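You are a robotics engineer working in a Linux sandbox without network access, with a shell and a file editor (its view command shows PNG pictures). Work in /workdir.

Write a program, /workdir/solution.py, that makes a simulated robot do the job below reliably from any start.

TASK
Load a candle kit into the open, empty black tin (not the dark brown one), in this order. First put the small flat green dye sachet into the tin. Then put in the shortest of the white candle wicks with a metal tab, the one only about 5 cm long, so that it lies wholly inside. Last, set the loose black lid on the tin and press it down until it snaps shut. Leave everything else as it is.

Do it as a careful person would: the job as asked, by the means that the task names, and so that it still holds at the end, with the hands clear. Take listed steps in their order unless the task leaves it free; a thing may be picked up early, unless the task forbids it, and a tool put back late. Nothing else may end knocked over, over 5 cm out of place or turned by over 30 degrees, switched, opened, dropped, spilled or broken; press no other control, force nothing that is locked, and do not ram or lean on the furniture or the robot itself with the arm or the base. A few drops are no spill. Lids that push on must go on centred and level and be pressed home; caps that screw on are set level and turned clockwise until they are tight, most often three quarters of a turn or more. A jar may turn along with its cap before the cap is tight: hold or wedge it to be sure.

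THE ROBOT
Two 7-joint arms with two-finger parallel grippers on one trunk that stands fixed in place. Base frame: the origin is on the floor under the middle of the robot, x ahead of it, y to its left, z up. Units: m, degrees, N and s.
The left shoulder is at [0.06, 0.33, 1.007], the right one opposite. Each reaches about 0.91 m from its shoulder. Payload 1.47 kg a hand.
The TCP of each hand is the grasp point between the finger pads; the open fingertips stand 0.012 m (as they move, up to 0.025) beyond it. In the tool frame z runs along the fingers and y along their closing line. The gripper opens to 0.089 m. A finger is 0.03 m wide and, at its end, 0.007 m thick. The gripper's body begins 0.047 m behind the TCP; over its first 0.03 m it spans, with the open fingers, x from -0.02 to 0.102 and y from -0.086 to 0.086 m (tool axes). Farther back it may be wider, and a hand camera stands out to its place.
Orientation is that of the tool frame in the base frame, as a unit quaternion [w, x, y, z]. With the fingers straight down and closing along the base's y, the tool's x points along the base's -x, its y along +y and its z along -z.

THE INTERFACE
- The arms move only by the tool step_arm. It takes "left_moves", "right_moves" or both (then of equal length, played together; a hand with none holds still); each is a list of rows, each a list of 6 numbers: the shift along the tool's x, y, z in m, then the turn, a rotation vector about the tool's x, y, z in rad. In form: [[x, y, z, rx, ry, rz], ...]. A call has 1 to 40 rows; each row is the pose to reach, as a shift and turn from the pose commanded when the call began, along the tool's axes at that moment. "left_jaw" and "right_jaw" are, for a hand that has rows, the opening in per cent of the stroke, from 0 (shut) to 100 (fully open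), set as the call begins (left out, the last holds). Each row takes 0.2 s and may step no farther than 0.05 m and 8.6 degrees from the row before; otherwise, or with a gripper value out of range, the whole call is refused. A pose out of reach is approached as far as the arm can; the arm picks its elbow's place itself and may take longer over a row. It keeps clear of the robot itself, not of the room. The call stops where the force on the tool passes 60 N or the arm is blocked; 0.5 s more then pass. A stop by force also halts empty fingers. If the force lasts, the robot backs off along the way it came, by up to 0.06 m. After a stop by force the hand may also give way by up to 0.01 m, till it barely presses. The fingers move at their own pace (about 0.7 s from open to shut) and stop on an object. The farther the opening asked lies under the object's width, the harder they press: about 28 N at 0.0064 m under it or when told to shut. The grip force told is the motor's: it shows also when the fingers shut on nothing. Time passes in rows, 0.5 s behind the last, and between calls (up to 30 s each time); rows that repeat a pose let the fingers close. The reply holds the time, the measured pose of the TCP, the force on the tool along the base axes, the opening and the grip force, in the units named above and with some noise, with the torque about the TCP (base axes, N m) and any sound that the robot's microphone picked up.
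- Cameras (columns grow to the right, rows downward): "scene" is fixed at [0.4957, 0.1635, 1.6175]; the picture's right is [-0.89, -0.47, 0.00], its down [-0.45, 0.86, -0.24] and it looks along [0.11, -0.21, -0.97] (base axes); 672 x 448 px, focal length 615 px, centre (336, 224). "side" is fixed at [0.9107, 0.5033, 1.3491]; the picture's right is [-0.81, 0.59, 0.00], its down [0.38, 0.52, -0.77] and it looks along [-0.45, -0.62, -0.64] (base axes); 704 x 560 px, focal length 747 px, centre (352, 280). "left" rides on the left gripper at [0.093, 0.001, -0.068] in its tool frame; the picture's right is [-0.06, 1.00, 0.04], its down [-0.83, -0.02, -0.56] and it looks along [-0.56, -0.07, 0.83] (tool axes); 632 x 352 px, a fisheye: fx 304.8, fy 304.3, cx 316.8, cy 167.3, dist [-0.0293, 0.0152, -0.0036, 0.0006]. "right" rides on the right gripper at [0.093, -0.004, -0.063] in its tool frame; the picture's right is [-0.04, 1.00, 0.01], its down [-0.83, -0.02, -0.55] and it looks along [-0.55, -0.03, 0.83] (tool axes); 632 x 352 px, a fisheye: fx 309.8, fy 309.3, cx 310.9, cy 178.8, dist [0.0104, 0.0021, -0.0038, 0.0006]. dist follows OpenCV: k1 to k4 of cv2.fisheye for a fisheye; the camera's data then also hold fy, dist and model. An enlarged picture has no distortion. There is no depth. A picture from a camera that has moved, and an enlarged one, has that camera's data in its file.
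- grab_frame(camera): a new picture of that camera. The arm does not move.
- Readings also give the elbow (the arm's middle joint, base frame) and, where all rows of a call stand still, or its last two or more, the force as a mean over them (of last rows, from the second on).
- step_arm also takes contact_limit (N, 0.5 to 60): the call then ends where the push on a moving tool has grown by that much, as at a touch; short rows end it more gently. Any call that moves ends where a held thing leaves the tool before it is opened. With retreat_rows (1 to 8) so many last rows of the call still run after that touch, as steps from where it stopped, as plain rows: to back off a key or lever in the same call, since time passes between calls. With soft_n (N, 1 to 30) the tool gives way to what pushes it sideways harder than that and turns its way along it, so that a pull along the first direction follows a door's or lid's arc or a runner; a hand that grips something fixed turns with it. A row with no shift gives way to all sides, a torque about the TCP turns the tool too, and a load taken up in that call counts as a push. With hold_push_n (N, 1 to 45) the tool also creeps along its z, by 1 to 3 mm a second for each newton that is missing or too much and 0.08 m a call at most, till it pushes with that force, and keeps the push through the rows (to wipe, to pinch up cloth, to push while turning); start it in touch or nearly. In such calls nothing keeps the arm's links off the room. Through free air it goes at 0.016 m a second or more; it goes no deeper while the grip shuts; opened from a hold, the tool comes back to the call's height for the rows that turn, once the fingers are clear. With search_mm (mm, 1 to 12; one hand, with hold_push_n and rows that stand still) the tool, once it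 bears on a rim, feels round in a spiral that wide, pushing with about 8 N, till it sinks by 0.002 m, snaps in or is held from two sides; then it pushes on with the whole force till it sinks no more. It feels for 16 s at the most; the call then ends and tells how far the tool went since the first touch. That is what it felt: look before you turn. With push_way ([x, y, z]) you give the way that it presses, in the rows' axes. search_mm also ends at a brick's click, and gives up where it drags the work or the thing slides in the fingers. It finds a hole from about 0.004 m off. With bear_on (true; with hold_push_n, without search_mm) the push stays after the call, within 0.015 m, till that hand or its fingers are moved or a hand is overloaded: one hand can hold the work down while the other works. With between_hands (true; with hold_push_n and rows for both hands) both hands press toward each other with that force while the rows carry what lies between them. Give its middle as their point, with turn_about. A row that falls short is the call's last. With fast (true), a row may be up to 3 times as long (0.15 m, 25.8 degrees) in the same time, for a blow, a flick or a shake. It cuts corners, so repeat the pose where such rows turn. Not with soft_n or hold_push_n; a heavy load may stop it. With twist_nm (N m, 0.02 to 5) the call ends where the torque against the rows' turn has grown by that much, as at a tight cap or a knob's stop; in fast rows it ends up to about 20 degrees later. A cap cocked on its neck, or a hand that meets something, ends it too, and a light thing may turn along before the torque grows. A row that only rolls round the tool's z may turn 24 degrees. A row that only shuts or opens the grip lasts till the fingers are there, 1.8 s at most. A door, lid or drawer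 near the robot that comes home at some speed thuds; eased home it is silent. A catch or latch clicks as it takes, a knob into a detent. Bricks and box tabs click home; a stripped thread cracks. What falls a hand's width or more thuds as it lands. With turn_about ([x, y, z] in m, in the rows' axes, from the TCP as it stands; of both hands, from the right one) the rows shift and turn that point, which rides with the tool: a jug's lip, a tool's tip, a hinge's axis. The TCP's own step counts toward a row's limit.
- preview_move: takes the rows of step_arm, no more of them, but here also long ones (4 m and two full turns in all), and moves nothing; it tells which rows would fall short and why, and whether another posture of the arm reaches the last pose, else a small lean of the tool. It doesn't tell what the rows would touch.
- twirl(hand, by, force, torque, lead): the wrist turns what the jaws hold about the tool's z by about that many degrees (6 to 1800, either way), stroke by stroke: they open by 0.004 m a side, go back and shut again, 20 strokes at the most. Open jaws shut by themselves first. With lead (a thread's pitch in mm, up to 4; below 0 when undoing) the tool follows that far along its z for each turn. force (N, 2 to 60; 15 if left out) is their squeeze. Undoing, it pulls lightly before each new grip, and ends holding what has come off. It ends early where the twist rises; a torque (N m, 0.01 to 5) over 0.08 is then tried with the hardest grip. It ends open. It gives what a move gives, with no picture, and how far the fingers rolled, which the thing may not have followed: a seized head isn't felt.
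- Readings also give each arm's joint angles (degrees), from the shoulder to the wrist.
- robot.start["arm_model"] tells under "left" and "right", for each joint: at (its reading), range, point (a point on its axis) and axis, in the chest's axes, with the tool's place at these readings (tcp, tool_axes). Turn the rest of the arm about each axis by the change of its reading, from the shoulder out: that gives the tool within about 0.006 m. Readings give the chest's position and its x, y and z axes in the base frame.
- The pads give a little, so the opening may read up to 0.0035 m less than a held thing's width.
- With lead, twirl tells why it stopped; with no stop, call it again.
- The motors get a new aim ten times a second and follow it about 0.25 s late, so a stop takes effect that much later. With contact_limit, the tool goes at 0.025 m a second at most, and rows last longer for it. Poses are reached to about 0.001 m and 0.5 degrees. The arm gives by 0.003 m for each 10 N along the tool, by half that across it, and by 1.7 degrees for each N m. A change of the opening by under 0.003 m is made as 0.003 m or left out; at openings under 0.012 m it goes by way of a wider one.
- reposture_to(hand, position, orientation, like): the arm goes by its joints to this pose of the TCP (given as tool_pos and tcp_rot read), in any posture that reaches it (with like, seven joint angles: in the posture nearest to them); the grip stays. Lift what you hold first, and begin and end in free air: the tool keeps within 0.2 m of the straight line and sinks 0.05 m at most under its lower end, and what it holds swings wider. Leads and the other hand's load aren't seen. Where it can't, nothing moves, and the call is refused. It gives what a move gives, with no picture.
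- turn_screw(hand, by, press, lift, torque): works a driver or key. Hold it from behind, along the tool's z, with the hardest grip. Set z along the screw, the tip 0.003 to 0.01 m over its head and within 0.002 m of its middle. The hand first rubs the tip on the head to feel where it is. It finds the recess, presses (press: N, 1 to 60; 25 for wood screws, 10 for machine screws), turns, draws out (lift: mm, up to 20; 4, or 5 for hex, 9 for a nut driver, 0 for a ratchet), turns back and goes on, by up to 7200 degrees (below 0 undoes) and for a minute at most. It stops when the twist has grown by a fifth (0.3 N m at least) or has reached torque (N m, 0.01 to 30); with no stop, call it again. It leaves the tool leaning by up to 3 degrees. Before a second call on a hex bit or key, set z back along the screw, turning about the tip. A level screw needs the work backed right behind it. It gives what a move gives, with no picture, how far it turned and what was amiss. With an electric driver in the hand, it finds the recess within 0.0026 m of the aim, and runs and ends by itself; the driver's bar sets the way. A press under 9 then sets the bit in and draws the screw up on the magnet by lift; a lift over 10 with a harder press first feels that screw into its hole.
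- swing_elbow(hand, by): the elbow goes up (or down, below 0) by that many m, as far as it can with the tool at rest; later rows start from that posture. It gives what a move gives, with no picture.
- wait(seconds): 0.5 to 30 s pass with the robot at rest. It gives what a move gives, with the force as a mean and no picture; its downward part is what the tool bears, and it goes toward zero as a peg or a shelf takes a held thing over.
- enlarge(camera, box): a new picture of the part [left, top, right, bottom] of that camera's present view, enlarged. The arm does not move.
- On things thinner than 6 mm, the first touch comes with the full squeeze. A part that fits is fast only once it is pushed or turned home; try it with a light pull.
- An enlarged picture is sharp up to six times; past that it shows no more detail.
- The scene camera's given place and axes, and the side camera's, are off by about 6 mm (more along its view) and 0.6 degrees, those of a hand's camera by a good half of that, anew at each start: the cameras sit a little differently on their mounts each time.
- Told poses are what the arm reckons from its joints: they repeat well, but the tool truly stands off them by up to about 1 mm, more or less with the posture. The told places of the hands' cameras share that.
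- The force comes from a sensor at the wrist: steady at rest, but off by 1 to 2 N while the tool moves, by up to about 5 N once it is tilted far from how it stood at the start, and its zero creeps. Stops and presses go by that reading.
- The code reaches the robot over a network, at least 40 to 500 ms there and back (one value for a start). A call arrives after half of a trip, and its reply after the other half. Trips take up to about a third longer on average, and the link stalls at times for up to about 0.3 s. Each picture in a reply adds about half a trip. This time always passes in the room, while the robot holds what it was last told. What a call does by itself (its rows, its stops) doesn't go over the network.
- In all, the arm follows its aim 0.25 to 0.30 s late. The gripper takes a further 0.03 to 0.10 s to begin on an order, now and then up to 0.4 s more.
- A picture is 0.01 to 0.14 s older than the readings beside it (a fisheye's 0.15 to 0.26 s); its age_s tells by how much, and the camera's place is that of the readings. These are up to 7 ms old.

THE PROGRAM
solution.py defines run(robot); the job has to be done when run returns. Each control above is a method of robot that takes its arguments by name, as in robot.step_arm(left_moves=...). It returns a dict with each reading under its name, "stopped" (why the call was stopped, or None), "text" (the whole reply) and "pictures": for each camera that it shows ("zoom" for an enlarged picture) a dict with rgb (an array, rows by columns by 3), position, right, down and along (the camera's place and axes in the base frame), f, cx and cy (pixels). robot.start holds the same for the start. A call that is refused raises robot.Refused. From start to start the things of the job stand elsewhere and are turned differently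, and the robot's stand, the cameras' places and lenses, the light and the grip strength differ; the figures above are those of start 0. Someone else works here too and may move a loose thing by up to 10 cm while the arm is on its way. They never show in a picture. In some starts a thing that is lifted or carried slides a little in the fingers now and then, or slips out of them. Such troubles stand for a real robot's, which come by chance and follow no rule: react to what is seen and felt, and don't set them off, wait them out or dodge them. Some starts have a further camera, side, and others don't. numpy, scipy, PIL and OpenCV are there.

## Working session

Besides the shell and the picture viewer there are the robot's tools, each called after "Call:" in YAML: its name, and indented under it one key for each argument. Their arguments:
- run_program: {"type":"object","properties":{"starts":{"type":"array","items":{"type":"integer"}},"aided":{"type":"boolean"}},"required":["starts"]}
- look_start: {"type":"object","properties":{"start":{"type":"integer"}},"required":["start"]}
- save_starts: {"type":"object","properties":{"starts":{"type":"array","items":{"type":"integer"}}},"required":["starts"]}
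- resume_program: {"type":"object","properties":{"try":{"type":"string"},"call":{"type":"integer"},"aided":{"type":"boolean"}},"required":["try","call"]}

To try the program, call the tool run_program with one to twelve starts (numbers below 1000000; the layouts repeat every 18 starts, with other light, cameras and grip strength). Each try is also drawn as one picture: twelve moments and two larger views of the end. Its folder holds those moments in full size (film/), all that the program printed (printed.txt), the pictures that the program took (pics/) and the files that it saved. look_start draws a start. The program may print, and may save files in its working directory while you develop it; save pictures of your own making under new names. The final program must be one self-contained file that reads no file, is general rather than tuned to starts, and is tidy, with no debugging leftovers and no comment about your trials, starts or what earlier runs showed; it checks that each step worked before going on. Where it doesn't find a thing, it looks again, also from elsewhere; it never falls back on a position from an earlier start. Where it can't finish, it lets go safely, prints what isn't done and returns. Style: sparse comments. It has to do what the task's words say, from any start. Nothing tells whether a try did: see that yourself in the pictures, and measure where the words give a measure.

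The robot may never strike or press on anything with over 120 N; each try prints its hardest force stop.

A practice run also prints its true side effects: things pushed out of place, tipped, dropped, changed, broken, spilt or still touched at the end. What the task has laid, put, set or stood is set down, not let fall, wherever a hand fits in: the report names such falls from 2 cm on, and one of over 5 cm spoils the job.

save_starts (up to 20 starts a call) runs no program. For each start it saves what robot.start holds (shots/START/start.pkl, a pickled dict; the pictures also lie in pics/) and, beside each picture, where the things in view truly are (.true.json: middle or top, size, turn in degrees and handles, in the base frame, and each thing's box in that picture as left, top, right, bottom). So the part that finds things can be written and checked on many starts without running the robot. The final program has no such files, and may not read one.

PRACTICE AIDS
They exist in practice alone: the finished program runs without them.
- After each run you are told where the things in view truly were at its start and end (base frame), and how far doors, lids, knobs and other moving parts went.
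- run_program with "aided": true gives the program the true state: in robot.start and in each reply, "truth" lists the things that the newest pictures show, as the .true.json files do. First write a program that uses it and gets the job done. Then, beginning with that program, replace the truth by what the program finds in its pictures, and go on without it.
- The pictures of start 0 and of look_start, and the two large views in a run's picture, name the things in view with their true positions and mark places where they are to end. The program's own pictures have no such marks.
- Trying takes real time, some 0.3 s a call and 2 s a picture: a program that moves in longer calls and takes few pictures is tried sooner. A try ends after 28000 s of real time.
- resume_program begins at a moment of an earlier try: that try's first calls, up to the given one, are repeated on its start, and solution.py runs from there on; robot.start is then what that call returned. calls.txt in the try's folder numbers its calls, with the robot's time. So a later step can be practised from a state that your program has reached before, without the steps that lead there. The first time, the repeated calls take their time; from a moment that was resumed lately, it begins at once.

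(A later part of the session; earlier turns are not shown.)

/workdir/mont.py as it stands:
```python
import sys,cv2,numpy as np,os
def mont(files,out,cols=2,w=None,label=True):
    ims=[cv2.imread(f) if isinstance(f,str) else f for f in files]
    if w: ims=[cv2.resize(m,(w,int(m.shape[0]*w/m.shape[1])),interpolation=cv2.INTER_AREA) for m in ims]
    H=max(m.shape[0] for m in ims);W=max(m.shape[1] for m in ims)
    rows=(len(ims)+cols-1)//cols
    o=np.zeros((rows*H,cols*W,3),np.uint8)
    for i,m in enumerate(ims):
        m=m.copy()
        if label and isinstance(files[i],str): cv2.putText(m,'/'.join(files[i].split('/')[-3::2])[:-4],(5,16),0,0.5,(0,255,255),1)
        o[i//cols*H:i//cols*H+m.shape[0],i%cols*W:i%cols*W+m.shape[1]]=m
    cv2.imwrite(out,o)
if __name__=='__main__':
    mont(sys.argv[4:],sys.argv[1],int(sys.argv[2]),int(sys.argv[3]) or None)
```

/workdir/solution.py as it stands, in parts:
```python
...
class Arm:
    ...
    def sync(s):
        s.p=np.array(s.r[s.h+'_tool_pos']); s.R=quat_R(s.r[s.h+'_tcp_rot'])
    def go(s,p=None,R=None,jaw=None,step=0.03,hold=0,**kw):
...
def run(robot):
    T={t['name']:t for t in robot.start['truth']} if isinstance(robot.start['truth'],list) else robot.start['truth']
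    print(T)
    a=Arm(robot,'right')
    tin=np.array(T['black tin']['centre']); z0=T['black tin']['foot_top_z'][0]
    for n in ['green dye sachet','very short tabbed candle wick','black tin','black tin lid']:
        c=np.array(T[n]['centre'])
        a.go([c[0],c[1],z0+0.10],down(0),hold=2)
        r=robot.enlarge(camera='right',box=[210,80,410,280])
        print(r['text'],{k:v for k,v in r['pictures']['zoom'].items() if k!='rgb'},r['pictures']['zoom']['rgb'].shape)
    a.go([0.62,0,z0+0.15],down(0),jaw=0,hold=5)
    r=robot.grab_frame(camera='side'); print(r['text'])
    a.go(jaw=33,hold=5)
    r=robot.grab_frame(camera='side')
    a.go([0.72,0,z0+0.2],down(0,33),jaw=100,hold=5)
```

View /tmp/a.png

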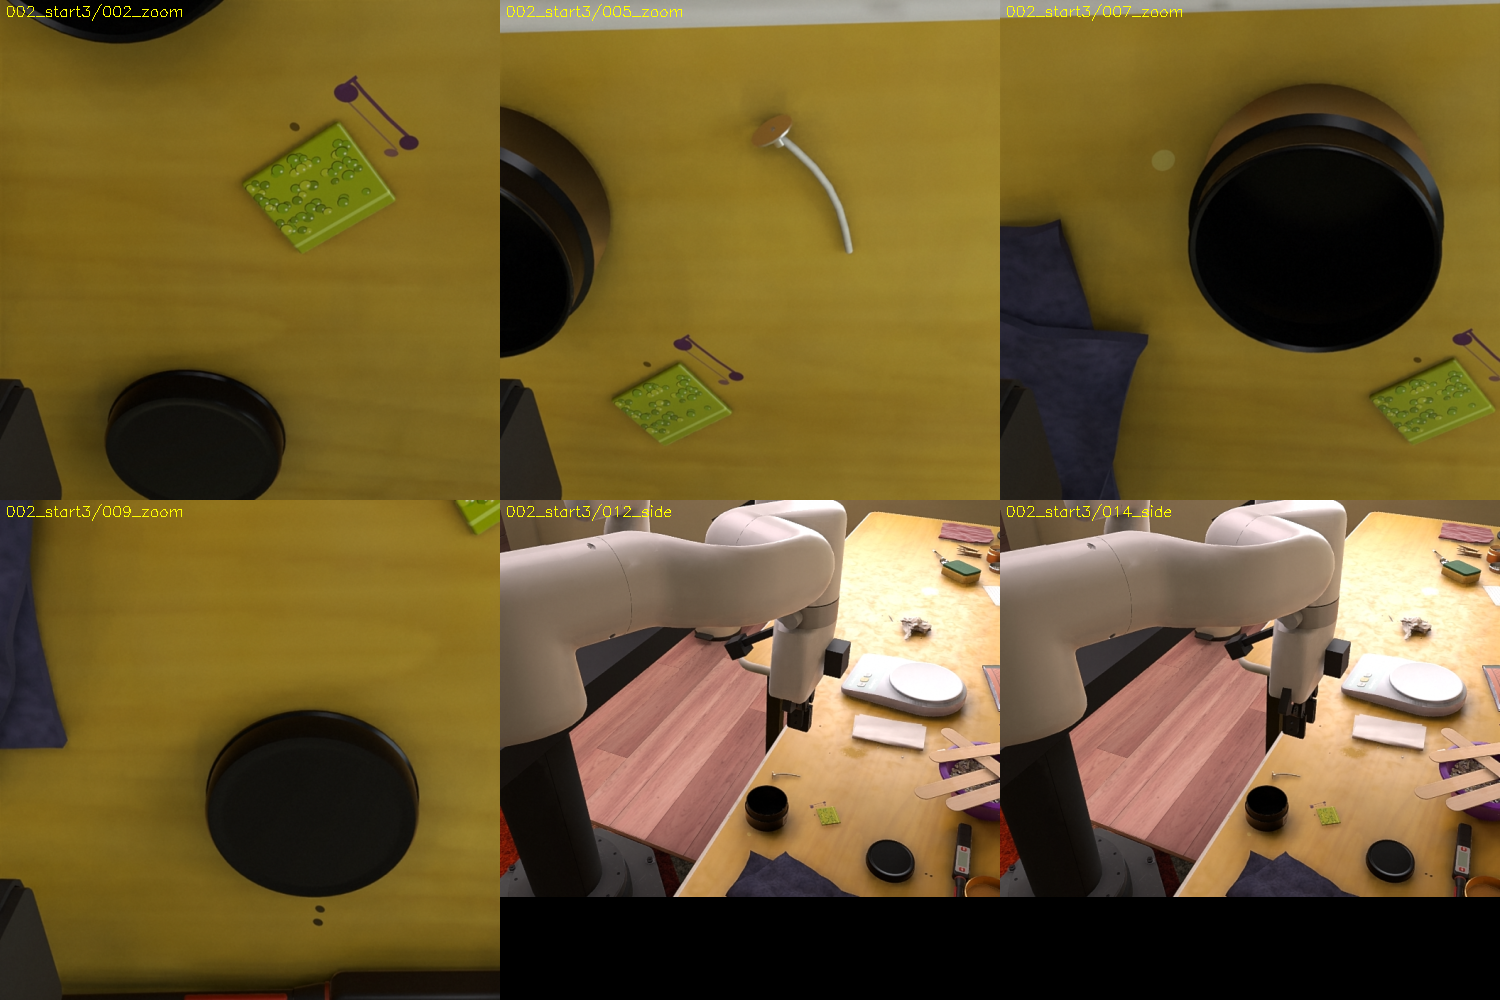

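```bash
cd /workdir; mkdir -p dev; cat > dev/common.py <<'E'
import pickle,json,glob,numpy as np,cv2
def load(i):
    s=pickle.load(open(f'/workdir/shots/{i}/start.pkl','rb'))
    T={}
    for f in glob.glob(f'/workdir/shots/{i}/pics/*.true.json'):
        for t in json.load(open(f))['things']: T[t['name']]=t
    return s,T
E
cat > /tmp/lid.py <<'E'
import sys; sys.path.insert(0,'/workdir/dev')
from common import *
for i in range(18):
    s,T=load(i); p=s['pictures']['scene']; z0=T['black tin']['foot_top_z'][0]
    g=cv2.GaussianBlur(p['rgb'].max(2),(0,0),1)
    m=cv2.morphologyEx((g<55).astype(np.uint8),cv2.MORPH_OPEN,np.ones((5,5)))
    n,l,st,c=cv2.connectedComponentsWithStats(m)
    out=[]
    for k in range(1,n):
        if 300<st[k,4]<2500 and 0.7<st[k,4]/st[k,2]/st[k,3]<0.86 and .8<st[k,2]/st[k,3]<1.25:
            d=p['along']+p['right']*(c[k,0]+.5-p['cx'])/p['f']+p['down']*(c[k,1]+.5-p['cy'])/p['f']
            P=p['position']+d*(z0+0.008-p['position'][2])/d[2]
            if np.linalg.norm(P[:2]-T['black tin']['centre'][:2])>0.04 and P[0]>.5: out.append(P)
    def reach(P):
        o=[]
        for y in (0.33,-0.33):
            D=np.hypot(P[0]-.06,P[1]-y)
            for t in range(0,80):
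                a=np.radians(t); L=0.247+0.015
                w=np.array([D-L*np.sin(a)-.076*np.cos(a),z0+L*np.cos(a)-.076*np.sin(a)-1.007])
                if np.linalg.norm(w)<0.635: break
            o.append((round(float(D),3),t))
        return o
    print(i,z0,'lid',out[0].round(3),reach(out[0]),'tin',reach(T['black tin']['centre']),'sach',reach(T['green dye sachet']['centre']),'wick',reach(T['very short tabbed candle wick']['centre']))
    m=s['arm_model']['right']; P=np.array(m['point'])
print([np.linalg.norm(P[k+1]-P[k]) for k in range(6)],np.array(m['tcp'])-P[5])
for i in range(18):
    s,T=load(i); print(i,s['left_joint angles'],s['right_joint angles'],s['left_tcp_rot'],s['right_tcp_rot'],s['chest position'])
E
python3 /tmp/lid.py
```

```text
0 0.72 lid [ 0.801 -0.053  0.728] [(0.834, 34), (0.791, 20)] tin [(0.568, 0), (0.685, 0)] sach [(0.73, 5), (0.817, 28)] wick [(0.694, 0), (0.63, 0)]
1 0.705 lid [ 0.793 -0.064  0.713] [(0.832, 35), (0.78, 18)] tin [(0.648, 0), (0.648, 0)] sach [(0.751, 10), (0.671, 0)] wick [(0.624, 0), (0.731, 5)]
2 0.767 lid [ 0.814 -0.171  0.775] [(0.905, 79), (0.77, 14)] tin [(0.76, 12), (0.637, 0)] sach [(0.715, 2), (0.697, 0)] wick [(0.616, 0), (0.694, 0)]
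3 0.691 lid [ 0.742 -0.063  0.699] [(0.787, 20), (0.733, 6)] tin [(0.64, 0), (0.571, 0)] sach [(0.684, 0), (0.66, 0)] wick [(0.585, 0), (0.612, 0)]
4 0.693 lid [ 0.795 -0.113  0.701] [(0.858, 79), (0.766, 14)] tin [(0.611, 0), (0.678, 0)] sach [(0.699, 0), (0.653, 0)] wick [(0.713, 1), (0.618, 0)]
5 0.677 lid [ 1.058 -0.082  0.685] [(1.08, 79), (1.028, 79)] tin [(0.641, 0), (0.598, 0)] sach [(0.622, 0), (0.686, 0)] wick [(0.626, 0), (0.732, 6)]
6 0.679 lid [ 0.734 -0.131  0.687] [(0.817, 31), (0.703, 0)] tin [(0.637, 0), (0.572, 0)] sach [(0.563, 0), (0.59, 0)] wick [(0.653, 0), (0.662, 0)]
7 0.722 lid [0.79  0.001 0.73 ] [(0.801, 23), (0.802, 23)] tin [(0.588, 0), (0.725, 4)] sach [(0.67, 0), (0.821, 29)] wick [(0.601, 0), (0.66, 0)]
8 0.766 lid [0.809 0.003 0.774] [(0.817, 27), (0.82, 27)] tin [(0.655, 0), (0.64, 0)] sach [(0.638, 0), (0.777, 16)] wick [(0.524, 0), (0.785, 18)]
9 0.792 lid [ 0.75  -0.166  0.8  ] [(0.85, 37), (0.709, 0)] tin [(0.705, 0), (0.62, 0)] sach [(0.648, 0), (0.702, 0)] wick [(0.793, 20), (0.624, 0)]
10 0.713 lid [ 0.78  -0.136  0.721] [(0.858, 52), (0.746, 9)] tin [(0.728, 4), (0.604, 0)] sach [(0.638, 0), (0.595, 0)] wick [(0.585, 0), (0.687, 0)]
11 0.772 lid [ 0.817 -0.057  0.78 ] [(0.851, 38), (0.805, 23)] tin [(0.699, 0), (0.66, 0)] sach [(0.711, 1), (0.839, 33)] wick [(0.572, 0), (0.799, 21)]
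12 0.761 lid [ 0.821 -0.095  0.769] [(0.872, 52), (0.797, 21)] tin [(0.765, 13), (0.768, 14)] sach [(0.654, 0), (0.596, 0)] wick [(0.712, 1), (0.576, 0)]
13 0.788 lid [ 0.656 -0.675  0.796] [(1.169, 79), (0.689, 0)] tin [(1.064, 79), (0.613, 0)] sach [(0.928, 79), (0.634, 0)] wick [(0.838, 33), (0.408, 0)]
14 0.795 lid [ 0.775 -0.09   0.803] [(0.829, 30), (0.754, 10)] tin [(0.663, 0), (0.548, 0)] sach [(0.542, 0), (0.723, 3)] wick [(0.568, 0), (0.661, 0)]
15 0.771 lid [ 0.743 -0.177  0.779] [(0.85, 38), (0.699, 0)] tin [(0.761, 12), (0.597, 0)] sach [(0.689, 0), (0.702, 0)] wick [(0.685, 0), (0.515, 0)]
16 0.795 lid [ 0.751 -0.014  0.803] [(0.772, 15), (0.76, 12)] tin [(0.549, 0), (0.562, 0)] sach [(0.568, 0), (0.76, 12)] wick [(0.645, 0), (0.77, 14)]
17 0.693 lid [ 0.779 -0.174  0.701] [(0.878, 79), (0.736, 7)] tin [(0.752, 11), (0.686, 0)] sach [(0.752, 11), (0.593, 0)] wick [(0.629, 0), (0.681, 0)]
[np.float64(0.0), np.float64(0.29301416348019765), np.float64(0.05253160953178571), np.float64(0.35119095945083784), np.float64(0.0), np.float64(0.12321745006288679)] [ 0.0623  0.0434 -0.2468]
0 [50.8, -17.5, -36.5, 127.8, -11.2, 66.8, -160.0] [66.7, -16.8, -38.6, 125.4, -11.2, 68.3, -146.5] [0.0, 0.0, 1.0, 0.0] [0.0, 0.0, 1.0, 0.0] [-0.0001, 0.0, 1.0071]
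1 [6.4, 2.1, 8.9, 115.6, -0.5, 62.1, -164.4] [66.2, -20.5, -38.4, 125.2, -13.2, 71.4, -146.1] [0.002, -0.001, 1.0, 0.001] [0.001, 0.001, 1.0, 0.001] [0.0001, 0.0001, 1.007]
2 [50.2, -13.8, -22.3, 113.6, -5.3, 79.2, -150.5] [60.9, -33.3, -23.4, 121.7, -12.6, 89.2, -138.9] [0.001, 0.0, 1.0, 0.0] [0.001, 0.0, 1.0, 0.001] [-0.0, -0.0001, 1.007]
3 [15.8, 1.5, 8.5, 116.8, -0.2, 61.9, -155.4] [81.5, -34.1, -61.7, 126.6, -30.9, 73.7, -146.0] [-0.002, -0.002, 1.0, 0.0] [0.0, 0.0, 1.0, 0.0] [-0.0001, 0.0002, 1.007]
4 [73.5, -21.0, -43.4, 122.4, -14.9, 73.7, -143.8] [-59.9, 27.1, 86.4, 115.6, -30.0, 65.8, -140.6] [0.0, 0.0, 1.0, 0.0] [0.0, 0.0, 1.0, 0.0] [0.0001, 0.0001, 1.0071]
5 [46.9, -9.8, -18.4, 118.5, -3.3, 70.8, -150.0] [66.3, -18.7, -38.0, 123.9, -12.1, 71.3, -146.4] [0.001, -0.002, 1.0, 0.0] [0.002, -0.001, 1.0, 0.001] [0.0001, 0.0, 1.0071]
6 [-9.8, 7.3, 22.5, 105.2, -3.0, 68.1, -166.2] [66.4, -18.2, -38.1, 123.8, -11.7, 71.2, -146.5] [-0.001, -0.001, 1.0, 0.0] [0.0, 0.0, 1.0, 0.0] [0.0, -0.0, 1.007]
7 [45.4, -32.4, -24.5, 126.6, -12.9, 83.6, -154.2] [44.5, -13.6, -5.9, 116.2, -1.4, 77.3, -140.9] [0.0, 0.0, 1.0, 0.0] [0.0, 0.0, 1.0, 0.0] [-0.0, -0.0001, 1.007]
8 [96.1, -38.9, -56.4, 120.8, -31.7, 84.2, -129.9] [40.9, -7.7, -11.5, 111.9, -1.6, 75.8, -150.1] [0.0, 0.0, 1.0, 0.0] [-0.002, 0.0, 1.0, -0.001] [0.0, 0.0, 1.007]
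9 [50.2, -16.2, -11.9, 108.2, -3.3, 87.7, -141.1] [80.3, -48.4, -40.1, 116.8, -29.5, 102.1, -135.5] [0.0, 0.0, 1.0, 0.0] [0.0, 0.002, 1.0, 0.0] [0.0001, 0.0001, 1.0071]
10 [47.9, -11.4, -20.4, 121.2, -4.1, 69.7, -150.6] [63.3, -35.7, -36.8, 127.5, -20.6, 82.8, -145.2] [-0.002, -0.001, 1.0, -0.001] [0.0, 0.001, 1.0, 0.0] [-0.0, -0.0, 1.0071]
11 [39.6, -32.8, -9.7, 122.1, -5.3, 90.3, -148.6] [46.8, -14.8, -8.4, 110.4, -2.1, 84.3, -141.1] [0.001, 0.0, 1.0, 0.001] [-0.001, 0.0, 1.0, -0.001] [-0.0001, 0.0001, 1.0069]
12 [38.1, -9.9, -10.7, 119.7, -2.0, 70.0, -151.7] [65.6, -24.9, -38.2, 125.8, -15.6, 74.7, -145.7] [0.0, 0.0, 1.0, 0.001] [0.0, 0.0, 1.0, 0.0] [0.0, 0.0002, 1.0071]
13 [26.8, 9.8, 14.9, 87.1, -2.5, 83.4, -138.2] [-82.8, -19.0, 50.5, 98.7, 14.6, 93.4, 146.9] [0.0, -0.001, 1.0, 0.0] [0.001, -0.001, 1.0, 0.0] [0.0001, -0.0, 1.0071]
14 [51.0, -31.0, -16.6, 119.7, -8.5, 90.2, -143.3] [92.2, -37.3, -51.9, 116.2, -28.3, 88.9, -132.8] [0.001, 0.0, 1.0, 0.0] [0.0, -0.001, 1.0, 0.002] [-0.0, 0.0001, 1.007]
15 [-52.8, -16.0, 18.1, 113.5, 5.0, 81.7, 144.0] [86.4, -40.0, -59.8, 118.5, -33.9, 85.4, -143.3] [0.0, 0.0, 1.0, 0.0] [0.0, 0.0, 1.0, 0.0] [-0.0, -0.0, 1.0069]
16 [48.3, -31.8, -25.6, 121.9, -13.2, 87.3, -153.2] [57.0, -22.6, -19.0, 115.5, -7.3, 86.0, -140.1] [0.0, 0.0, 1.0, 0.0] [0.001, 0.0, 1.0, 0.0] [-0.0002, -0.0001, 1.007]
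17 [50.3, -14.2, -22.9, 118.1, -5.7, 75.1, -150.5] [98.4, -24.3, -77.3, 125.1, -26.7, 63.3, -145.0] [0.0, 0.0, 1.0, 0.0] [0.0, 0.0, 1.0, 0.0] [-0.0001, -0.0001, 1.0072]
```

Call:
save_starts:
  starts: [18,19,20,21,22,23,24,25,26,27,28,29,30,31,32,33,34,35]

```text
shots/18: start.pkl, pics/000_scene.true.json, pics/000_right.true.json, pics/000_left.true.json, pics/000_side.true.json
shots/19: start.pkl, pics/000_scene.true.json, pics/000_right.true.json, pics/000_left.true.json, pics/000_side.true.json
shots/20: start.pkl, pics/000_scene.true.json, pics/000_right.true.json, pics/000_left.true.json, pics/000_side.true.json
shots/21: start.pkl, pics/000_scene.true.json, pics/000_right.true.json, pics/000_left.true.json, pics/000_side.true.json
shots/22: start.pkl, pics/000_scene.true.json, pics/000_right.true.json, pics/000_left.true.json, pics/000_side.true.json
shots/23: start.pkl, pics/000_scene.true.json, pics/000_right.true.json, pics/000_left.true.json, pics/000_side.true.json
shots/24: start.pkl, pics/000_scene.true.json, pics/000_right.true.json, pics/000_left.true.json, pics/000_side.true.json
shots/25: start.pkl, pics/000_scene.true.json, pics/000_right.true.json, pics/000_left.true.json, pics/000_side.true.json
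shots/26: start.pkl, pics/000_scene.true.json, pics/000_right.true.json, pics/000_left.true.json, pics/000_side.true.json
shots/27: start.pkl, pics/000_scene.true.json, pics/000_right.true.json, pics/000_left.true.json, pics/000_side.true.json
shots/28: start.pkl, pics/000_scene.true.json, pics/000_right.true.json, pics/000_left.true.json, pics/000_side.true.json
shots/29: start.pkl, pics/000_scene.true.json, pics/000_right.true.json, pics/000_left.true.json, pics/000_side.true.json
shots/30: start.pkl, pics/000_scene.true.json, pics/000_right.true.json, pics/000_left.true.json, pics/000_side.true.json
shots/31: start.pkl, pics/000_scene.true.json, pics/000_right.true.json, pics/000_left.true.json, pics/000_side.true.json
shots/32: start.pkl, pics/000_scene.true.json, pics/000_right.true.json, pics/000_left.true.json, pics/000_side.true.json
shots/33: start.pkl, pics/000_scene.true.json, pics/000_right.true.json, pics/000_left.true.json, pics/000_side.true.json
shots/34: start.pkl, pics/000_scene.true.json, pics/000_right.true.json, pics/000_left.true.json, pics/000_side.true.json
shots/35: start.pkl, pics/000_scene.true.json, pics/000_right.true.json, pics/000_left.true.json, pics/000_side.true.json
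```

```bash
cd /workdir; cat > dev/base.py <<'E'
import numpy as np, pickle
from scipy.spatial.transform import Rotation as Rot
from scipy.optimize import least_squares

def quat_R(q): return Rot.from_quat([q[1],q[2],q[3],q[0]]).as_matrix()
def R_quat(R):
    q=Rot.from_matrix(R).as_quat(); return [float(q[3]),float(q[0]),float(q[1]),float(q[2])]
def rot(ax,deg): return Rot.from_euler(ax,deg,degrees=True).as_matrix()
def down(yaw=0,tilt=0):
    "camera side (tool x) toward yaw; tilt>0: fingers point toward yaw"
    return rot('z',yaw)@np.diag([1.,-1,-1])@rot('y',tilt)
class Arm:
    def __init__(s,robot,h):
        s.robot,s.h=robot,h; s.r=robot.start; s.sync(); s.m=robot.start['arm_model'][h]; s.chest=np.array(robot.start['chest position'])
        s.sh=s.chest+s.m['point'][0]
    def fk(s,q):
        R=np.eye(3);t=np.zeros(3)
        for a,p,d in zip(s.m['axis'],s.m['point'],np.radians(np.array(q)-s.m['at'])):
            Q=Rot.from_rotvec(np.array(a)*d).as_matrix(); t=t+R@(p-Q@p); R=R@Q
        return R@s.m['tcp']+t+s.chest, R@np.array(s.m['tool_axes']).T
    def az(s,p): return np.degrees(np.arctan2(p[1]-s.sh[1],p[0]-s.sh[0]))
    def ik(s,p,R):
        q0=np.array([s.az(p)*s.m['axis'][0][2],30,0,90,0,60,0.])
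        def f(q):
            P,Q=s.fk(q); return np.r_[(P-p)*10,Rot.from_matrix(Q@R.T).as_rotvec(),q[2]*1e-3]
        lo,hi=np.array(s.m['range']).T
        o=least_squares(f,q0,bounds=(lo,hi)); return o.x,np.abs(o.fun).max()
    def sync(s):
        s.p=np.array(s.r[s.h+'_tool_pos']); s.R=quat_R(s.r[s.h+'_tcp_rot'])
    def log(s,tag):
        r,h=s.r,s.h
        extra=[l for l in r['text'].split('\n') if not l.startswith(('left_','right_','chest','clock')) and 'joints allow' not in l]
        print(tag,'t',r['clock'],'p',r[h+'_tool_pos'],'F',r.get(h+'_mean force',r[h+'_force']),'T',r[h+'_torque'],'w',r[h+'_gripper_width'],r[h+'_grip_force'],'q',r[h+'_joint angles'],'stop',r['stopped'],extra)
    def posture(s,p,R):
        q,e=s.ik(np.array(p),R); print('ik',q.round(1),e)
        s.r=s.robot.reposture_to(hand=s.h,position=[float(x) for x in p],orientation=R_quat(R),like=[float(x) for x in q]); s.p,s.R=np.array(p,float),R; s.log('REPOSTURE')
    def go(s,p=None,R=None,jaw=None,step=0.03,hold=0,**kw):
        p=s.p if p is None else np.array(p,float); R=s.R if R is None else R
        d=s.R.T@(p-s.p); w=Rot.from_matrix(s.R.T@R).as_rotvec()
        n=int(max(1,np.ceil(np.linalg.norm(d)/step),np.ceil(np.degrees(np.linalg.norm(w))/8)))
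        rows=[[float(x) for x in np.r_[d,w]*k/n] for k in range(1,n+1)]; rows+=[rows[-1]]*hold
        a={s.h+'_moves':rows}
        if jaw is not None: a[s.h+'_jaw']=jaw
        s.r=s.robot.step_arm(**a,**kw); s.p,s.R=p,R
        s.log(f'GO {p.round(4)} {jaw} {kw}')
        if s.r['stopped'] or 'out of reach' in s.r['text'] or kw: s.sync()
        return s.r
def truth(r): return {t['name']:t for t in r['truth']}
S,W,TIN,LID='green dye sachet','very short tabbed candle wick','black tin','black tin lid'
E
cat dev/base.py > solution.py; cat >> solution.py <<'E'
def run(robot):
    T=truth(robot.start); z0=T[TIN]['foot_top_z'][0]
    a=Arm(robot,'right'); b=Arm(robot,'left')
    b.go([0.42,0.33,1.0])
    a.posture([0.55,-0.1,0.95],down(90))
    # left camera looks horizontally along -y
    b.posture([0.55,0.1,0.93],down(-90,110))
    for j in (100,75,40,0):
        a.go(jaw=j,hold=4)
        r=robot.enlarge(camera='left',box=[160,0,480,320])
    robot.grab_frame(camera='right')
    a.go(R=down(0),jaw=40,hold=2)
    r=robot.enlarge(camera='left',box=[160,0,480,320])
    r=robot.grab_frame(camera='left')
    r=robot.grab_frame(camera='right')
    r=robot.enlarge(camera='right',box=[0,0,632,352]); print(r['text'],{k:v for k,v in r['pictures']['zoom'].items() if k!='rgb'},r['pictures']['zoom']['rgb'].shape, list(r))
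    b.posture([0.42,0.33,1.0],down(0))
    c=np.array(T[LID]['centre'])
    a.go([c[0],c[1],z0+0.08],down(a.az(c),12),hold=2)
    a.go([c[0]+0.08,c[1],z0+0.12],down(a.az(c),30),hold=2)
    print(robot.preview_move(right_moves=[[0.1,0,0,0,0,0]]))
    a.go([0.68,0.05,z0+0.05],down(30,10),hold=2)
    a.go([0.65,0.03,z0+0.05],down(-60,0),hold=2)
    a.go([0.65,0.03,z0+0.05],down(90,0),hold=2)
    for j in (100,85,70,50,40,30,15,0):
        a.go([0.64,0.03,z0+0.032],down(90),jaw=j,hold=4)
        a.go([0.64,0.03,z0+0.0],down(90),step=0.001,contact_limit=3)
        a.go(hold=3)
    a.go([0.64,0.03,z0+0.1])
E
```

```text
(no output)
```

Call:
run_program:
  starts: [3]
  aided: true

```text
start 3: the program ran to its end; ended at 102 s after 49 calls; force stops 0; side effects: none; picture: runs/004_start3/film.png
truly, at the start (base frame, m): green dye sachet middle [0.645, -0.024, 0.692], turned -54.0 degrees; black tin middle [0.565, -0.063, 0.708], turned 107.0 degrees; very short tabbed candle wick middle [0.559, 0.025, 0.694], turned 28.0 degrees; scale unit key middle [0.595, 0.299, 0.712], slid to -0.0 (shut 0.0, open 0.001); scale tare key middle [0.595, 0.318, 0.712], slid to -0.0 (shut 0.0, open 0.001); white paper serviette middle [0.674, 0.207, 0.693], its own corners [[0.606, 0.229, 0.691], [0.613, 0.236, 0.692], [0.73, 0.249, 0.692], [0.721, 0.254, 0.692]], 53% lying open; scale power key middle [0.596, 0.337, 0.712], slid to -0.0 (shut 0.0, open 0.001); dark blue rag middle [0.663, -0.182, 0.697], its own corners [[0.574, -0.135, 0.693], [0.616, -0.115, 0.694], [0.752, -0.177, 0.693], [0.725, -0.136, 0.693]], 55% lying open; white kitchen scale middle [0.669, 0.35, 0.707], turned -91.0 degrees; wick sticker middle [0.769, 0.192, 0.691], turned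 -136.0 degrees; wooden craft stick middle [0.815, 0.08, 0.745], turned -130.0 degrees; wooden craft stick middle [0.828, 0.155, 0.749], turned -141.0 degrees; wooden craft stick middle [0.837, 0.127, 0.747], turned 145.0 degrees; black tin lid middle [0.746, -0.065, 0.696], turned -123.0 degrees; purple wax bowl middle [0.84, 0.109, 0.719], turned -18.0 degrees; wooden craft stick middle [0.861, 0.08, 0.748], turned -134.0 degrees
truly, at the end (base frame, m): green dye sachet middle [0.645, -0.024, 0.692], turned -54.0 degrees; black tin middle [0.565, -0.063, 0.708], turned 107.0 degrees; very short tabbed candle wick middle [0.559, 0.025, 0.694], turned 28.0 degrees; black tin lid middle [0.746, -0.065, 0.696], turned -123.0 degrees; wax crumb middle [0.711, 0.152, 0.692], turned 93.0 degrees; wooden craft stick middle [0.814, 0.079, 0.744], turned -135.0 degrees; white paper serviette middle [0.674, 0.207, 0.693], its own corners [[0.606, 0.229, 0.691], [0.613, 0.236, 0.692], [0.73, 0.249, 0.692], [0.721, 0.254, 0.692]], 53% lying open; thermometer power key middle [0.829, -0.012, 0.704], slid to -0.0 (shut 0.0, open 0.001); probe thermometer middle [0.834, -0.062, 0.697], turned 121.0 degrees; wooden craft stick middle [0.837, 0.127, 0.747], turned 145.0 degrees; thermometer unit key middle [0.832, -0.046, 0.704], slid to -0.0 (shut 0.0, open 0.001); purple wax bowl middle [0.84, 0.109, 0.719], turned -18.0 degrees; wooden craft stick middle [0.828, 0.155, 0.749], turned -141.0 degrees; wick sticker middle [0.769, 0.192, 0.691], turned -136.0 degrees; wooden craft stick middle [0.861, 0.08, 0.748], turned -134.0 degrees; dark blue rag middle [0.663, -0.182, 0.697], its own corners [[0.574, -0.135, 0.693], [0.616, -0.115, 0.694], [0.752, -0.177, 0.693], [0.725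, -0.136, 0.693]], 55% lying open
truly, parts that move: scale unit key slides from 0 (shut) to 1 (open) mm: -0 at the start, -0 to -0 on the way, -0 at the end; scale tare key slides from 0 (shut) to 1 (open) mm: -0 at the start, -0 to -0 on the way, -0 at the end; scale power key slides from 0 (shut) to 1 (open) mm: -0 at the start, -0 to -0 on the way, -0 at the end; thermometer unit key slides from 0 (shut) to 1 (open) mm: -0 at the start, -0 to -0 on the way, -0 at the end; thermometer power key slides from 0 (shut) to 1 (open) mm: -0 at the start, -0 to -0 on the way, -0 at the end; lighter button slides from 0 (shut) to 4 (open) mm: -0 at the start, -0 to -0 on the way, -0 at the end
0269 0.0 q [26.7, 62.1, 8.6, 63.9, -9.3, 54.6, -53.6] stop stopped in row 11 (right hand): the force on the tool changed by as much as was asked; the commanded pose now lies on the row's line, as far along as the tool got ["stopped in row 11 (right hand): the force on the tool changed by as much as was asked; the commanded pose now lies on the row's line, as far along as the tool got"]
GO [0.6393 0.0304 0.7158] None {} t 87.7 p [0.6394, 0.0304, 0.7158] F [-0.58, 0.44, 0.41] T [-0.08, -0.07, 0.01] w 0.0269 0.1 q [26.7, 62.1, 8.6, 63.9, -9.3, 54.5, -53.6] stop None []
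GO [0.64  0.03  0.723] 15 {} t 89.5 p [0.6406, 0.0298, 0.7225] F [-0.36, 0.36, 0.41] T [-0.08, -0.05, 0.0] w 0.0129 0.1 q [26.6, 61.5, 8.7, 63.9, -9.3, 55.2, -53.7] stop None []
GO [0.64  0.03  0.691] None {'contact_limit': 3} t 92.5 p [0.6408, 0.0298, 0.7158] F [-0.6, 0.3, 0.4] T [-0.06, -0.05, 0.0] w 0.0129 0.5 q [26.6, 62.3, 8.7, 63.5, -9.3, 54.8, -53.7] stop stopped in row 11 (right hand): the force on the tool changed by as much as was asked; the commanded pose now lies on the row's line, as far along as the tool got ["stopped in row 11 (right hand): the force on the tool changed by as much as was asked; the commanded pose now lies on the row's line, as far along as the tool got"]
GO [0.6408 0.0298 0.7158] None {} t 94.1 p [0.6409, 0.0298, 0.7158] F [-0.38, 0.35, 0.34] T [-0.06, -0.05, 0.01] w 0.0129 0.1 q [26.6, 62.3, 8.7, 63.5, -9.3, 54.7, -53.7] stop None []
GO [0.64  0.03  0.723] 0 {} t 95.9 p [0.6391, 0.0304, 0.723] F [-0.56, 0.51, -0.02] T [-0.09, -0.06, 0.0] w 0.0 22.3 q [26.9, 61.2, 8.5, 64.1, -9.7, 55.3, -53.7] stop None []
GO [0.64  0.03  0.691] None {'contact_limit': 3} t 98.8 p [0.639, 0.0305, 0.7151] F [-0.6, 0.2, 0.9] T [-0.06, -0.08, 0.0] w 0.0 23.0 q [26.9, 62.2, 8.5, 63.8, -9.8, 54.7, -53.7] stop stopped in row 11 (right hand): the force on the tool changed by as much as was asked; the commanded pose now lies on the row's line, as far along as the tool got ["stopped in row 11 (right hand): the force on the tool changed by as much as was asked; the commanded pose now lies on the row's line, as far along as the tool got"]
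GO [0.639  0.0305 0.7151] None {} t 100.5 p [0.6391, 0.0306, 0.7151] F [-0.63, 0.23, 0.63] T [-0.04, -0.09, 0.01] w 0.0 22.5 q [27.0, 62.2, 8.5, 63.8, -9.8, 54.7, -53.7] stop None []
GO [0.64  0.03  0.791] None {} t 102.0 p [0.6411, 0.0295, 0.7915] F [-0.7, 0.3, 0.4] T [-0.06, -0.1, 0.01] w 0.0 22.5 q [26.4, 55.1, 9.4, 63.7, -9.2, 61.9, -54.1] stop None []
```

```bash
cd /workdir; cut -c1-330 runs/004_start3/printed.txt | sed 's/the force on the tool changed.*//'; ls runs/004_start3/pics; P=runs/004_start3/pics; python3 mont.py /tmp/a.png 3 0 $(ls $P/*.png | grep -v 000_)
```

```text
GO [0.42 0.33 1.  ] None {} t 2.3 p [0.4194, 0.3299, 0.9995] F [0.0, -0.1, -0.1] T [0.01, 0.0, 0.0] w 0.0889 0.2 q [13.9, -23.0, -12.1, 133.5, -4.9, 69.2, -175.4] stop None []
ik [ 25.1  14.4   0.  101.7  -0.   63.9 -64.9] 7.596145934485321e-12
REPOSTURE t 5.0 p [0.5499, -0.0999, 0.9495] F [0.4, 0.3, -0.3] T [-0.05, 0.06, 0.01] w 0.0889 0.1 q [25.9, 14.3, -0.9, 102.0, 0.4, 63.6, -65.1] stop None []
ik [  -3.1   43.1    0.   111.3   96.2  109.3 -152.9] 5.519218415628302e-10
REPOSTURE t 8.0 p [0.55, 0.1005, 0.9293] F [0.6, -0.1, -1.7] T [-0.28, -0.06, -0.04] w 0.0889 0.0 q [-3.5, 43.2, 0.4, 111.3, 95.9, 109.2, -153.0] stop None []
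GO [ 0.55 -0.1   0.95] 100 {} t 9.8 p [0.5499, -0.1003, 0.9499] F [-0.06, 0.13, 0.14] T [-0.01, -0.02, 0.0] w 0.0889 0.1 q [26.0, 14.2, -1.0, 102.1, 0.4, 63.5, -65.2] stop None []
GO [ 0.55 -0.1   0.95] 75 {} t 12.2 p [0.5499, -0.1003, 0.9499] F [-0.03, 0.11, 0.11] T [-0.01, -0.01, 0.0] w 0.0668 0.1 q [26.0, 14.2, -1.0, 102.1, 0.4, 63.5, -65.2] stop None []
GO [ 0.55 -0.1   0.95] 40 {} t 14.8 p [0.5499, -0.1003, 0.9499] F [-0.05, 0.07, 0.12] T [0.0, 0.0, 0.0] w 0.036 0.0 q [26.0, 14.2, -1.0, 102.1, 0.4, 63.5, -65.2] stop None []
GO [ 0.55 -0.1   0.95] 0 {} t 17.5 p [0.5499, -0.1003, 0.9499] F [-0.07, 0.02, 0.08] T [0.01, -0.01, 0.0] w 0.0 22.3 q [26.0, 14.2, -1.0, 102.1, 0.4, 63.5, -65.2] stop None []
GO [ 0.55 -0.1   0.95] 40 {} t 21.8 p [0.5498, -0.1004, 0.9498] F [-0.17, 0.09, -0.03] T [0.01, -0.04, -0.01] w 0.036 0.0 q [33.0, 14.4, -8.7, 102.0, 2.2, 63.7, 23.6] stop None []
0.48 times; it has an f, cx and cy of its own {'position': array([ 0.6442, -0.1038,  1.0155]), 'right': array([-0.0185, -0.9973, -0.0703]), 'down': array([-0.8179, -0.0253,  0.5748]), 'along': array([-0.575 ,  0.0682, -0.8153]), 'f': 147.3, 'cx': 315.8, 'cy': 315.8, 'age_s': 0.212} (632, 632, 3) ['stopped', 'text', '0.48 times; 
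ik [  0.  -22.4  -0.  133.5   0.   68.9   0. ] 1.3208834026556815e-09
REPOSTURE t 27.4 p [0.42, 0.3305, 0.9998] F [-0.2, -0.1, -0.2] T [0.0, -0.03, 0.0] w 0.0889 0.0 q [-0.4, -22.4, 0.4, 133.6, 0.0, 68.8, 0.1] stop None []
GO [ 0.746 -0.065  0.771] None {} t 30.4 p [0.7462, -0.0652, 0.7714] F [0.37, 0.39, -0.15] T [-0.05, -0.04, 0.01] w 0.036 0.1 q [22.8, 59.2, -2.9, 62.7, 3.1, 46.3, -1.6] stop None []
GO [ 0.826 -0.065  0.811] None {} t 32.2 p [0.8261, -0.0653, 0.8108] F [0.49, 0.56, 0.15] T [-0.11, -0.09, -0.01] w 0.036 0.1 q [19.7, 63.5, -1.3, 56.5, 4.1, 29.9, -4.8] stop None []
{'stopped': None, 'text': 'right hand would fall short: row 1 (row 1: the arm is stretched; short by 0.068 m and 0.0 degrees; no clear posture reaches the last pose from here)', 'right hand would fall short': 'row 1 (row 1: the arm is stretched; short by 0.068 m and 0.0 degrees; no clear posture reaches the last pose from here)'
GO [0.68  0.05  0.741] None {} t 35.2 p [0.6801, 0.0502, 0.7408] F [-0.35, 0.3, 0.23] T [-0.04, -0.04, 0.01] w 0.036 0.1 q [32.1, 61.7, -1.0, 62.7, 0.9, 45.5, 1.2] stop None []
GO [0.65  0.03  0.741] None {} t 38.8 p [0.6498, 0.0297, 0.7407] F [-0.27, 0.28, 0.11] T [-0.08, -0.05, 0.0] w 0.036 0.0 q [41.8, 63.1, -18.9, 59.6, 19.3, 60.1, 83.1] stop None []
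GO [0.65  0.03  0.741] None {} t 43.8 p [0.65, 0.0302, 0.7408] F [-0.17, 0.07, 0.03] T [-0.02, -0.01, 0.0] w 0.036 0.1 q [26.6, 61.7, 8.4, 60.3, -8.6, 58.4, -54.7] stop None []
GO [0.64  0.03  0.723] 100 {} t 45.5 p [0.6399, 0.0297, 0.7227] F [-0.22, 0.3, 0.11] T [-0.04, -0.03, 0.01] w 0.0889 0.1 q [26.8, 61.2, 8.4, 64.3, -8.9, 54.9, -53.9] stop None []
GO [0.64  0.03  0.691] None {'contact_limit': 3} t 51.1 p [0.6404, 0.0304, 0.7031] F [-0.4, 0.3, 0.7] T [-0.06, -0.03, 0.01] w 0.0889 0.1 q [26.9, 63.7, 8.2, 63.1, -9.1, 53.7, -53.8] stop stopped in row 24 (right hand): 
GO [0.6404 0.0304 0.7031] None {} t 52.7 p [0.6404, 0.0304, 0.7032] F [-0.37, 0.13, 0.63] T [-0.05, -0.01, 0.02] w 0.0889 0.1 q [26.9, 63.6, 8.2, 63.2, -9.1, 53.6, -53.8] stop None []
GO [0.64  0.03  0.723] 85 {} t 54.6 p [0.6396, 0.0296, 0.7229] F [-0.28, 0.5, 0.17] T [-0.11, -0.01, -0.01] w 0.0759 0.1 q [26.6, 61.1, 8.6, 64.4, -9.1, 55.0, -54.3] stop None []
GO [0.64  0.03  0.691] None {'contact_limit': 3} t 59.3 p [0.6398, 0.0298, 0.7079] F [-0.1, 0.4, 0.9] T [-0.08, -0.04, 0.01] w 0.0759 0.1 q [26.7, 63.0, 8.5, 63.6, -9.2, 54.0, -54.3] stop stopped in row 19 (right hand): 
GO [0.6398 0.0298 0.7079] None {} t 60.9 p [0.6398, 0.0298, 0.7079] F [-0.13, 0.22, 0.62] T [-0.06, -0.05, 0.01] w 0.0759 0.3 q [26.7, 63.0, 8.5, 63.6, -9.2, 54.0, -54.3] stop None []
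GO [0.64  0.03  0.723] 70 {} t 62.7 p [0.6401, 0.0299, 0.7226] F [-0.01, 0.67, 0.39] T [-0.15, -0.01, 0.01] w 0.0619 0.1 q [26.7, 61.4, 8.6, 64.0, -9.0, 55.2, -53.9] stop None []
GO [0.64  0.03  0.691] None {'contact_limit': 3} t 66.6 p [0.6401, 0.0299, 0.7114] F [0.0, 0.8, 0.7] T [-0.11, -0.03, 0.01] w 0.0619 0.4 q [26.8, 62.7, 8.5, 63.5, -9.2, 54.4, -53.8] stop stopped in row 15 (right hand): 
GO [0.6401 0.0299 0.7114] None {} t 68.2 p [0.6401, 0.0299, 0.7114] F [0.08, 0.69, 0.51] T [-0.13, -0.01, 0.01] w 0.0619 0.4 q [26.7, 62.7, 8.5, 63.5, -9.2, 54.4, -53.8] stop None []
GO [0.64  0.03  0.723] 50 {} t 70.0 p [0.6396, 0.0299, 0.7227] F [-0.03, 0.53, 0.03] T [-0.11, -0.02, 0.01] w 0.0448 0.0 q [27.0, 61.3, 8.3, 64.0, -9.4, 55.3, -53.4] stop None []
GO [0.64  0.03  0.691] None {'contact_limit': 3} t 73.2 p [0.6398, 0.0302, 0.7145] F [-0.6, 0.5, 0.7] T [-0.09, -0.02, 0.01] w 0.0448 0.2 q [27.0, 62.4, 8.3, 63.4, -9.5, 54.9, -53.5] stop stopped in row 12 (right hand): 
GO [0.6398 0.0302 0.7145] None {} t 74.8 p [0.6399, 0.0301, 0.7145] F [-0.35, 0.6, 0.43] T [-0.06, -0.04, 0.0] w 0.0448 0.2 q [27.0, 62.4, 8.3, 63.5, -9.5, 54.8, -53.4] stop None []
GO [0.64  0.03  0.723] 40 {} t 76.6 p [0.6394, 0.0292, 0.7232] F [-0.46, 0.39, 0.08] T [-0.07, -0.05, 0.0] w 0.036 0.0 q [26.5, 61.0, 8.7, 64.6, -9.3, 54.9, -54.2] stop None []
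GO [0.64  0.03  0.691] None {'contact_limit': 3} t 79.7 p [0.6403, 0.0293, 0.7154] F [-0.4, 0.6, 0.6] T [-0.09, -0.03, 0.01] w 0.036 0.2 q [26.6, 62.1, 8.7, 63.9, -9.4, 54.5, -54.2] stop stopped in row 11 (right hand): 
GO [0.6403 0.0293 0.7154] None {} t 81.3 p [0.6404, 0.0293, 0.7154] F [-0.41, 0.47, 0.29] T [-0.08, -0.05, 0.01] w 0.036 0.1 q [26.6, 62.1, 8.7, 64.0, -9.4, 54.4, -54.2] stop None []
GO [0.64  0.03  0.723] 30 {} t 83.1 p [0.6397, 0.0303, 0.7226] F [-0.59, 0.24, 0.18] T [-0.05, -0.1, 0.01] w 0.0269 0.1 q [26.7, 61.3, 8.7, 64.2, -9.2, 55.0, -53.6] stop None []
GO [0.64  0.03  0.691] None {'contact_limit': 3} t 86.1 p [0.6393, 0.0304, 0.7158] F [-0.4, 0.5, 0.7] T [-0.09, -0.06, 0.01] w 0.0269 0.0 q [26.7, 62.1, 8.6, 63.9, -9.3, 54.6, -53.6] stop stopped in row 11 (right hand): 
GO [0.6393 0.0304 0.7158] None {} t 87.7 p [0.6394, 0.0304, 0.7158] F [-0.58, 0.44, 0.41] T [-0.08, -0.07, 0.01] w 0.0269 0.1 q [26.7, 62.1, 8.6, 63.9, -9.3, 54.5, -53.6] stop None []
GO [0.64  0.03  0.723] 15 {} t 89.5 p [0.6406, 0.0298, 0.7225] F [-0.36, 0.36, 0.41] T [-0.08, -0.05, 0.0] w 0.0129 0.1 q [26.6, 61.5, 8.7, 63.9, -9.3, 55.2, -53.7] stop None []
GO [0.64  0.03  0.691] None {'contact_limit': 3} t 92.5 p [0.6408, 0.0298, 0.7158] F [-0.6, 0.3, 0.4] T [-0.06, -0.05, 0.0] w 0.0129 0.5 q [26.6, 62.3, 8.7, 63.5, -9.3, 54.8, -53.7] stop stopped in row 11 (right hand): 
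GO [0.6408 0.0298 0.7158] None {} t 94.1 p [0.6409, 0.0298, 0.7158] F [-0.38, 0.35, 0.34] T [-0.06, -0.05, 0.01] w 0.0129 0.1 q [26.6, 62.3, 8.7, 63.5, -9.3, 54.7, -53.7] stop None []
GO [0.64  0.03  0.723] 0 {} t 95.9 p [0.6391, 0.0304, 0.723] F [-0.56, 0.51, -0.02] T [-0.09, -0.06, 0.0] w 0.0 22.3 q [26.9, 61.2, 8.5, 64.1, -9.7, 55.3, -53.7] stop None []
GO [0.64  0.03  0.691] None {'contact_limit': 3} t 98.8 p [0.639, 0.0305, 0.7151] F [-0.6, 0.2, 0.9] T [-0.06, -0.08, 0.0] w 0.0 23.0 q [26.9, 62.2, 8.5, 63.8, -9.8, 54.7, -53.7] stop stopped in row 11 (right hand): 
GO [0.639  0.0305 0.7151] None {} t 100.5 p [0.6391, 0.0306, 0.7151] F [-0.63, 0.23, 0.63] T [-0.04, -0.09, 0.01] w 0.0 22.5 q [27.0, 62.2, 8.5, 63.8, -9.8, 54.7, -53.7] stop None []
GO [0.64  0.03  0.791] None {} t 102.0 p [0.6411, 0.0295, 0.7915] F [-0.7, 0.3, 0.4] T [-0.06, -0.1, 0.01] w 0.0 22.5 q [26.4, 55.1, 9.4, 63.7, -9.2, 61.9, -54.1] stop None []
000_left.json
000_left.png
000_right.json
000_right.png
000_scene.json
000_scene.png
000_side.json
000_side.png
006_zoom.json
006_zoom.png
008_zoom.json
008_zoom.png
011_zoom.json
011_zoom.png
013_zoom.json
013_zoom.png
014_right.json
014_right.png
017_zoom.json
017_zoom.png
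018_left.json
018_left.png
019_right.json
019_right.png
020_zoom.json
020_zoom.png
```

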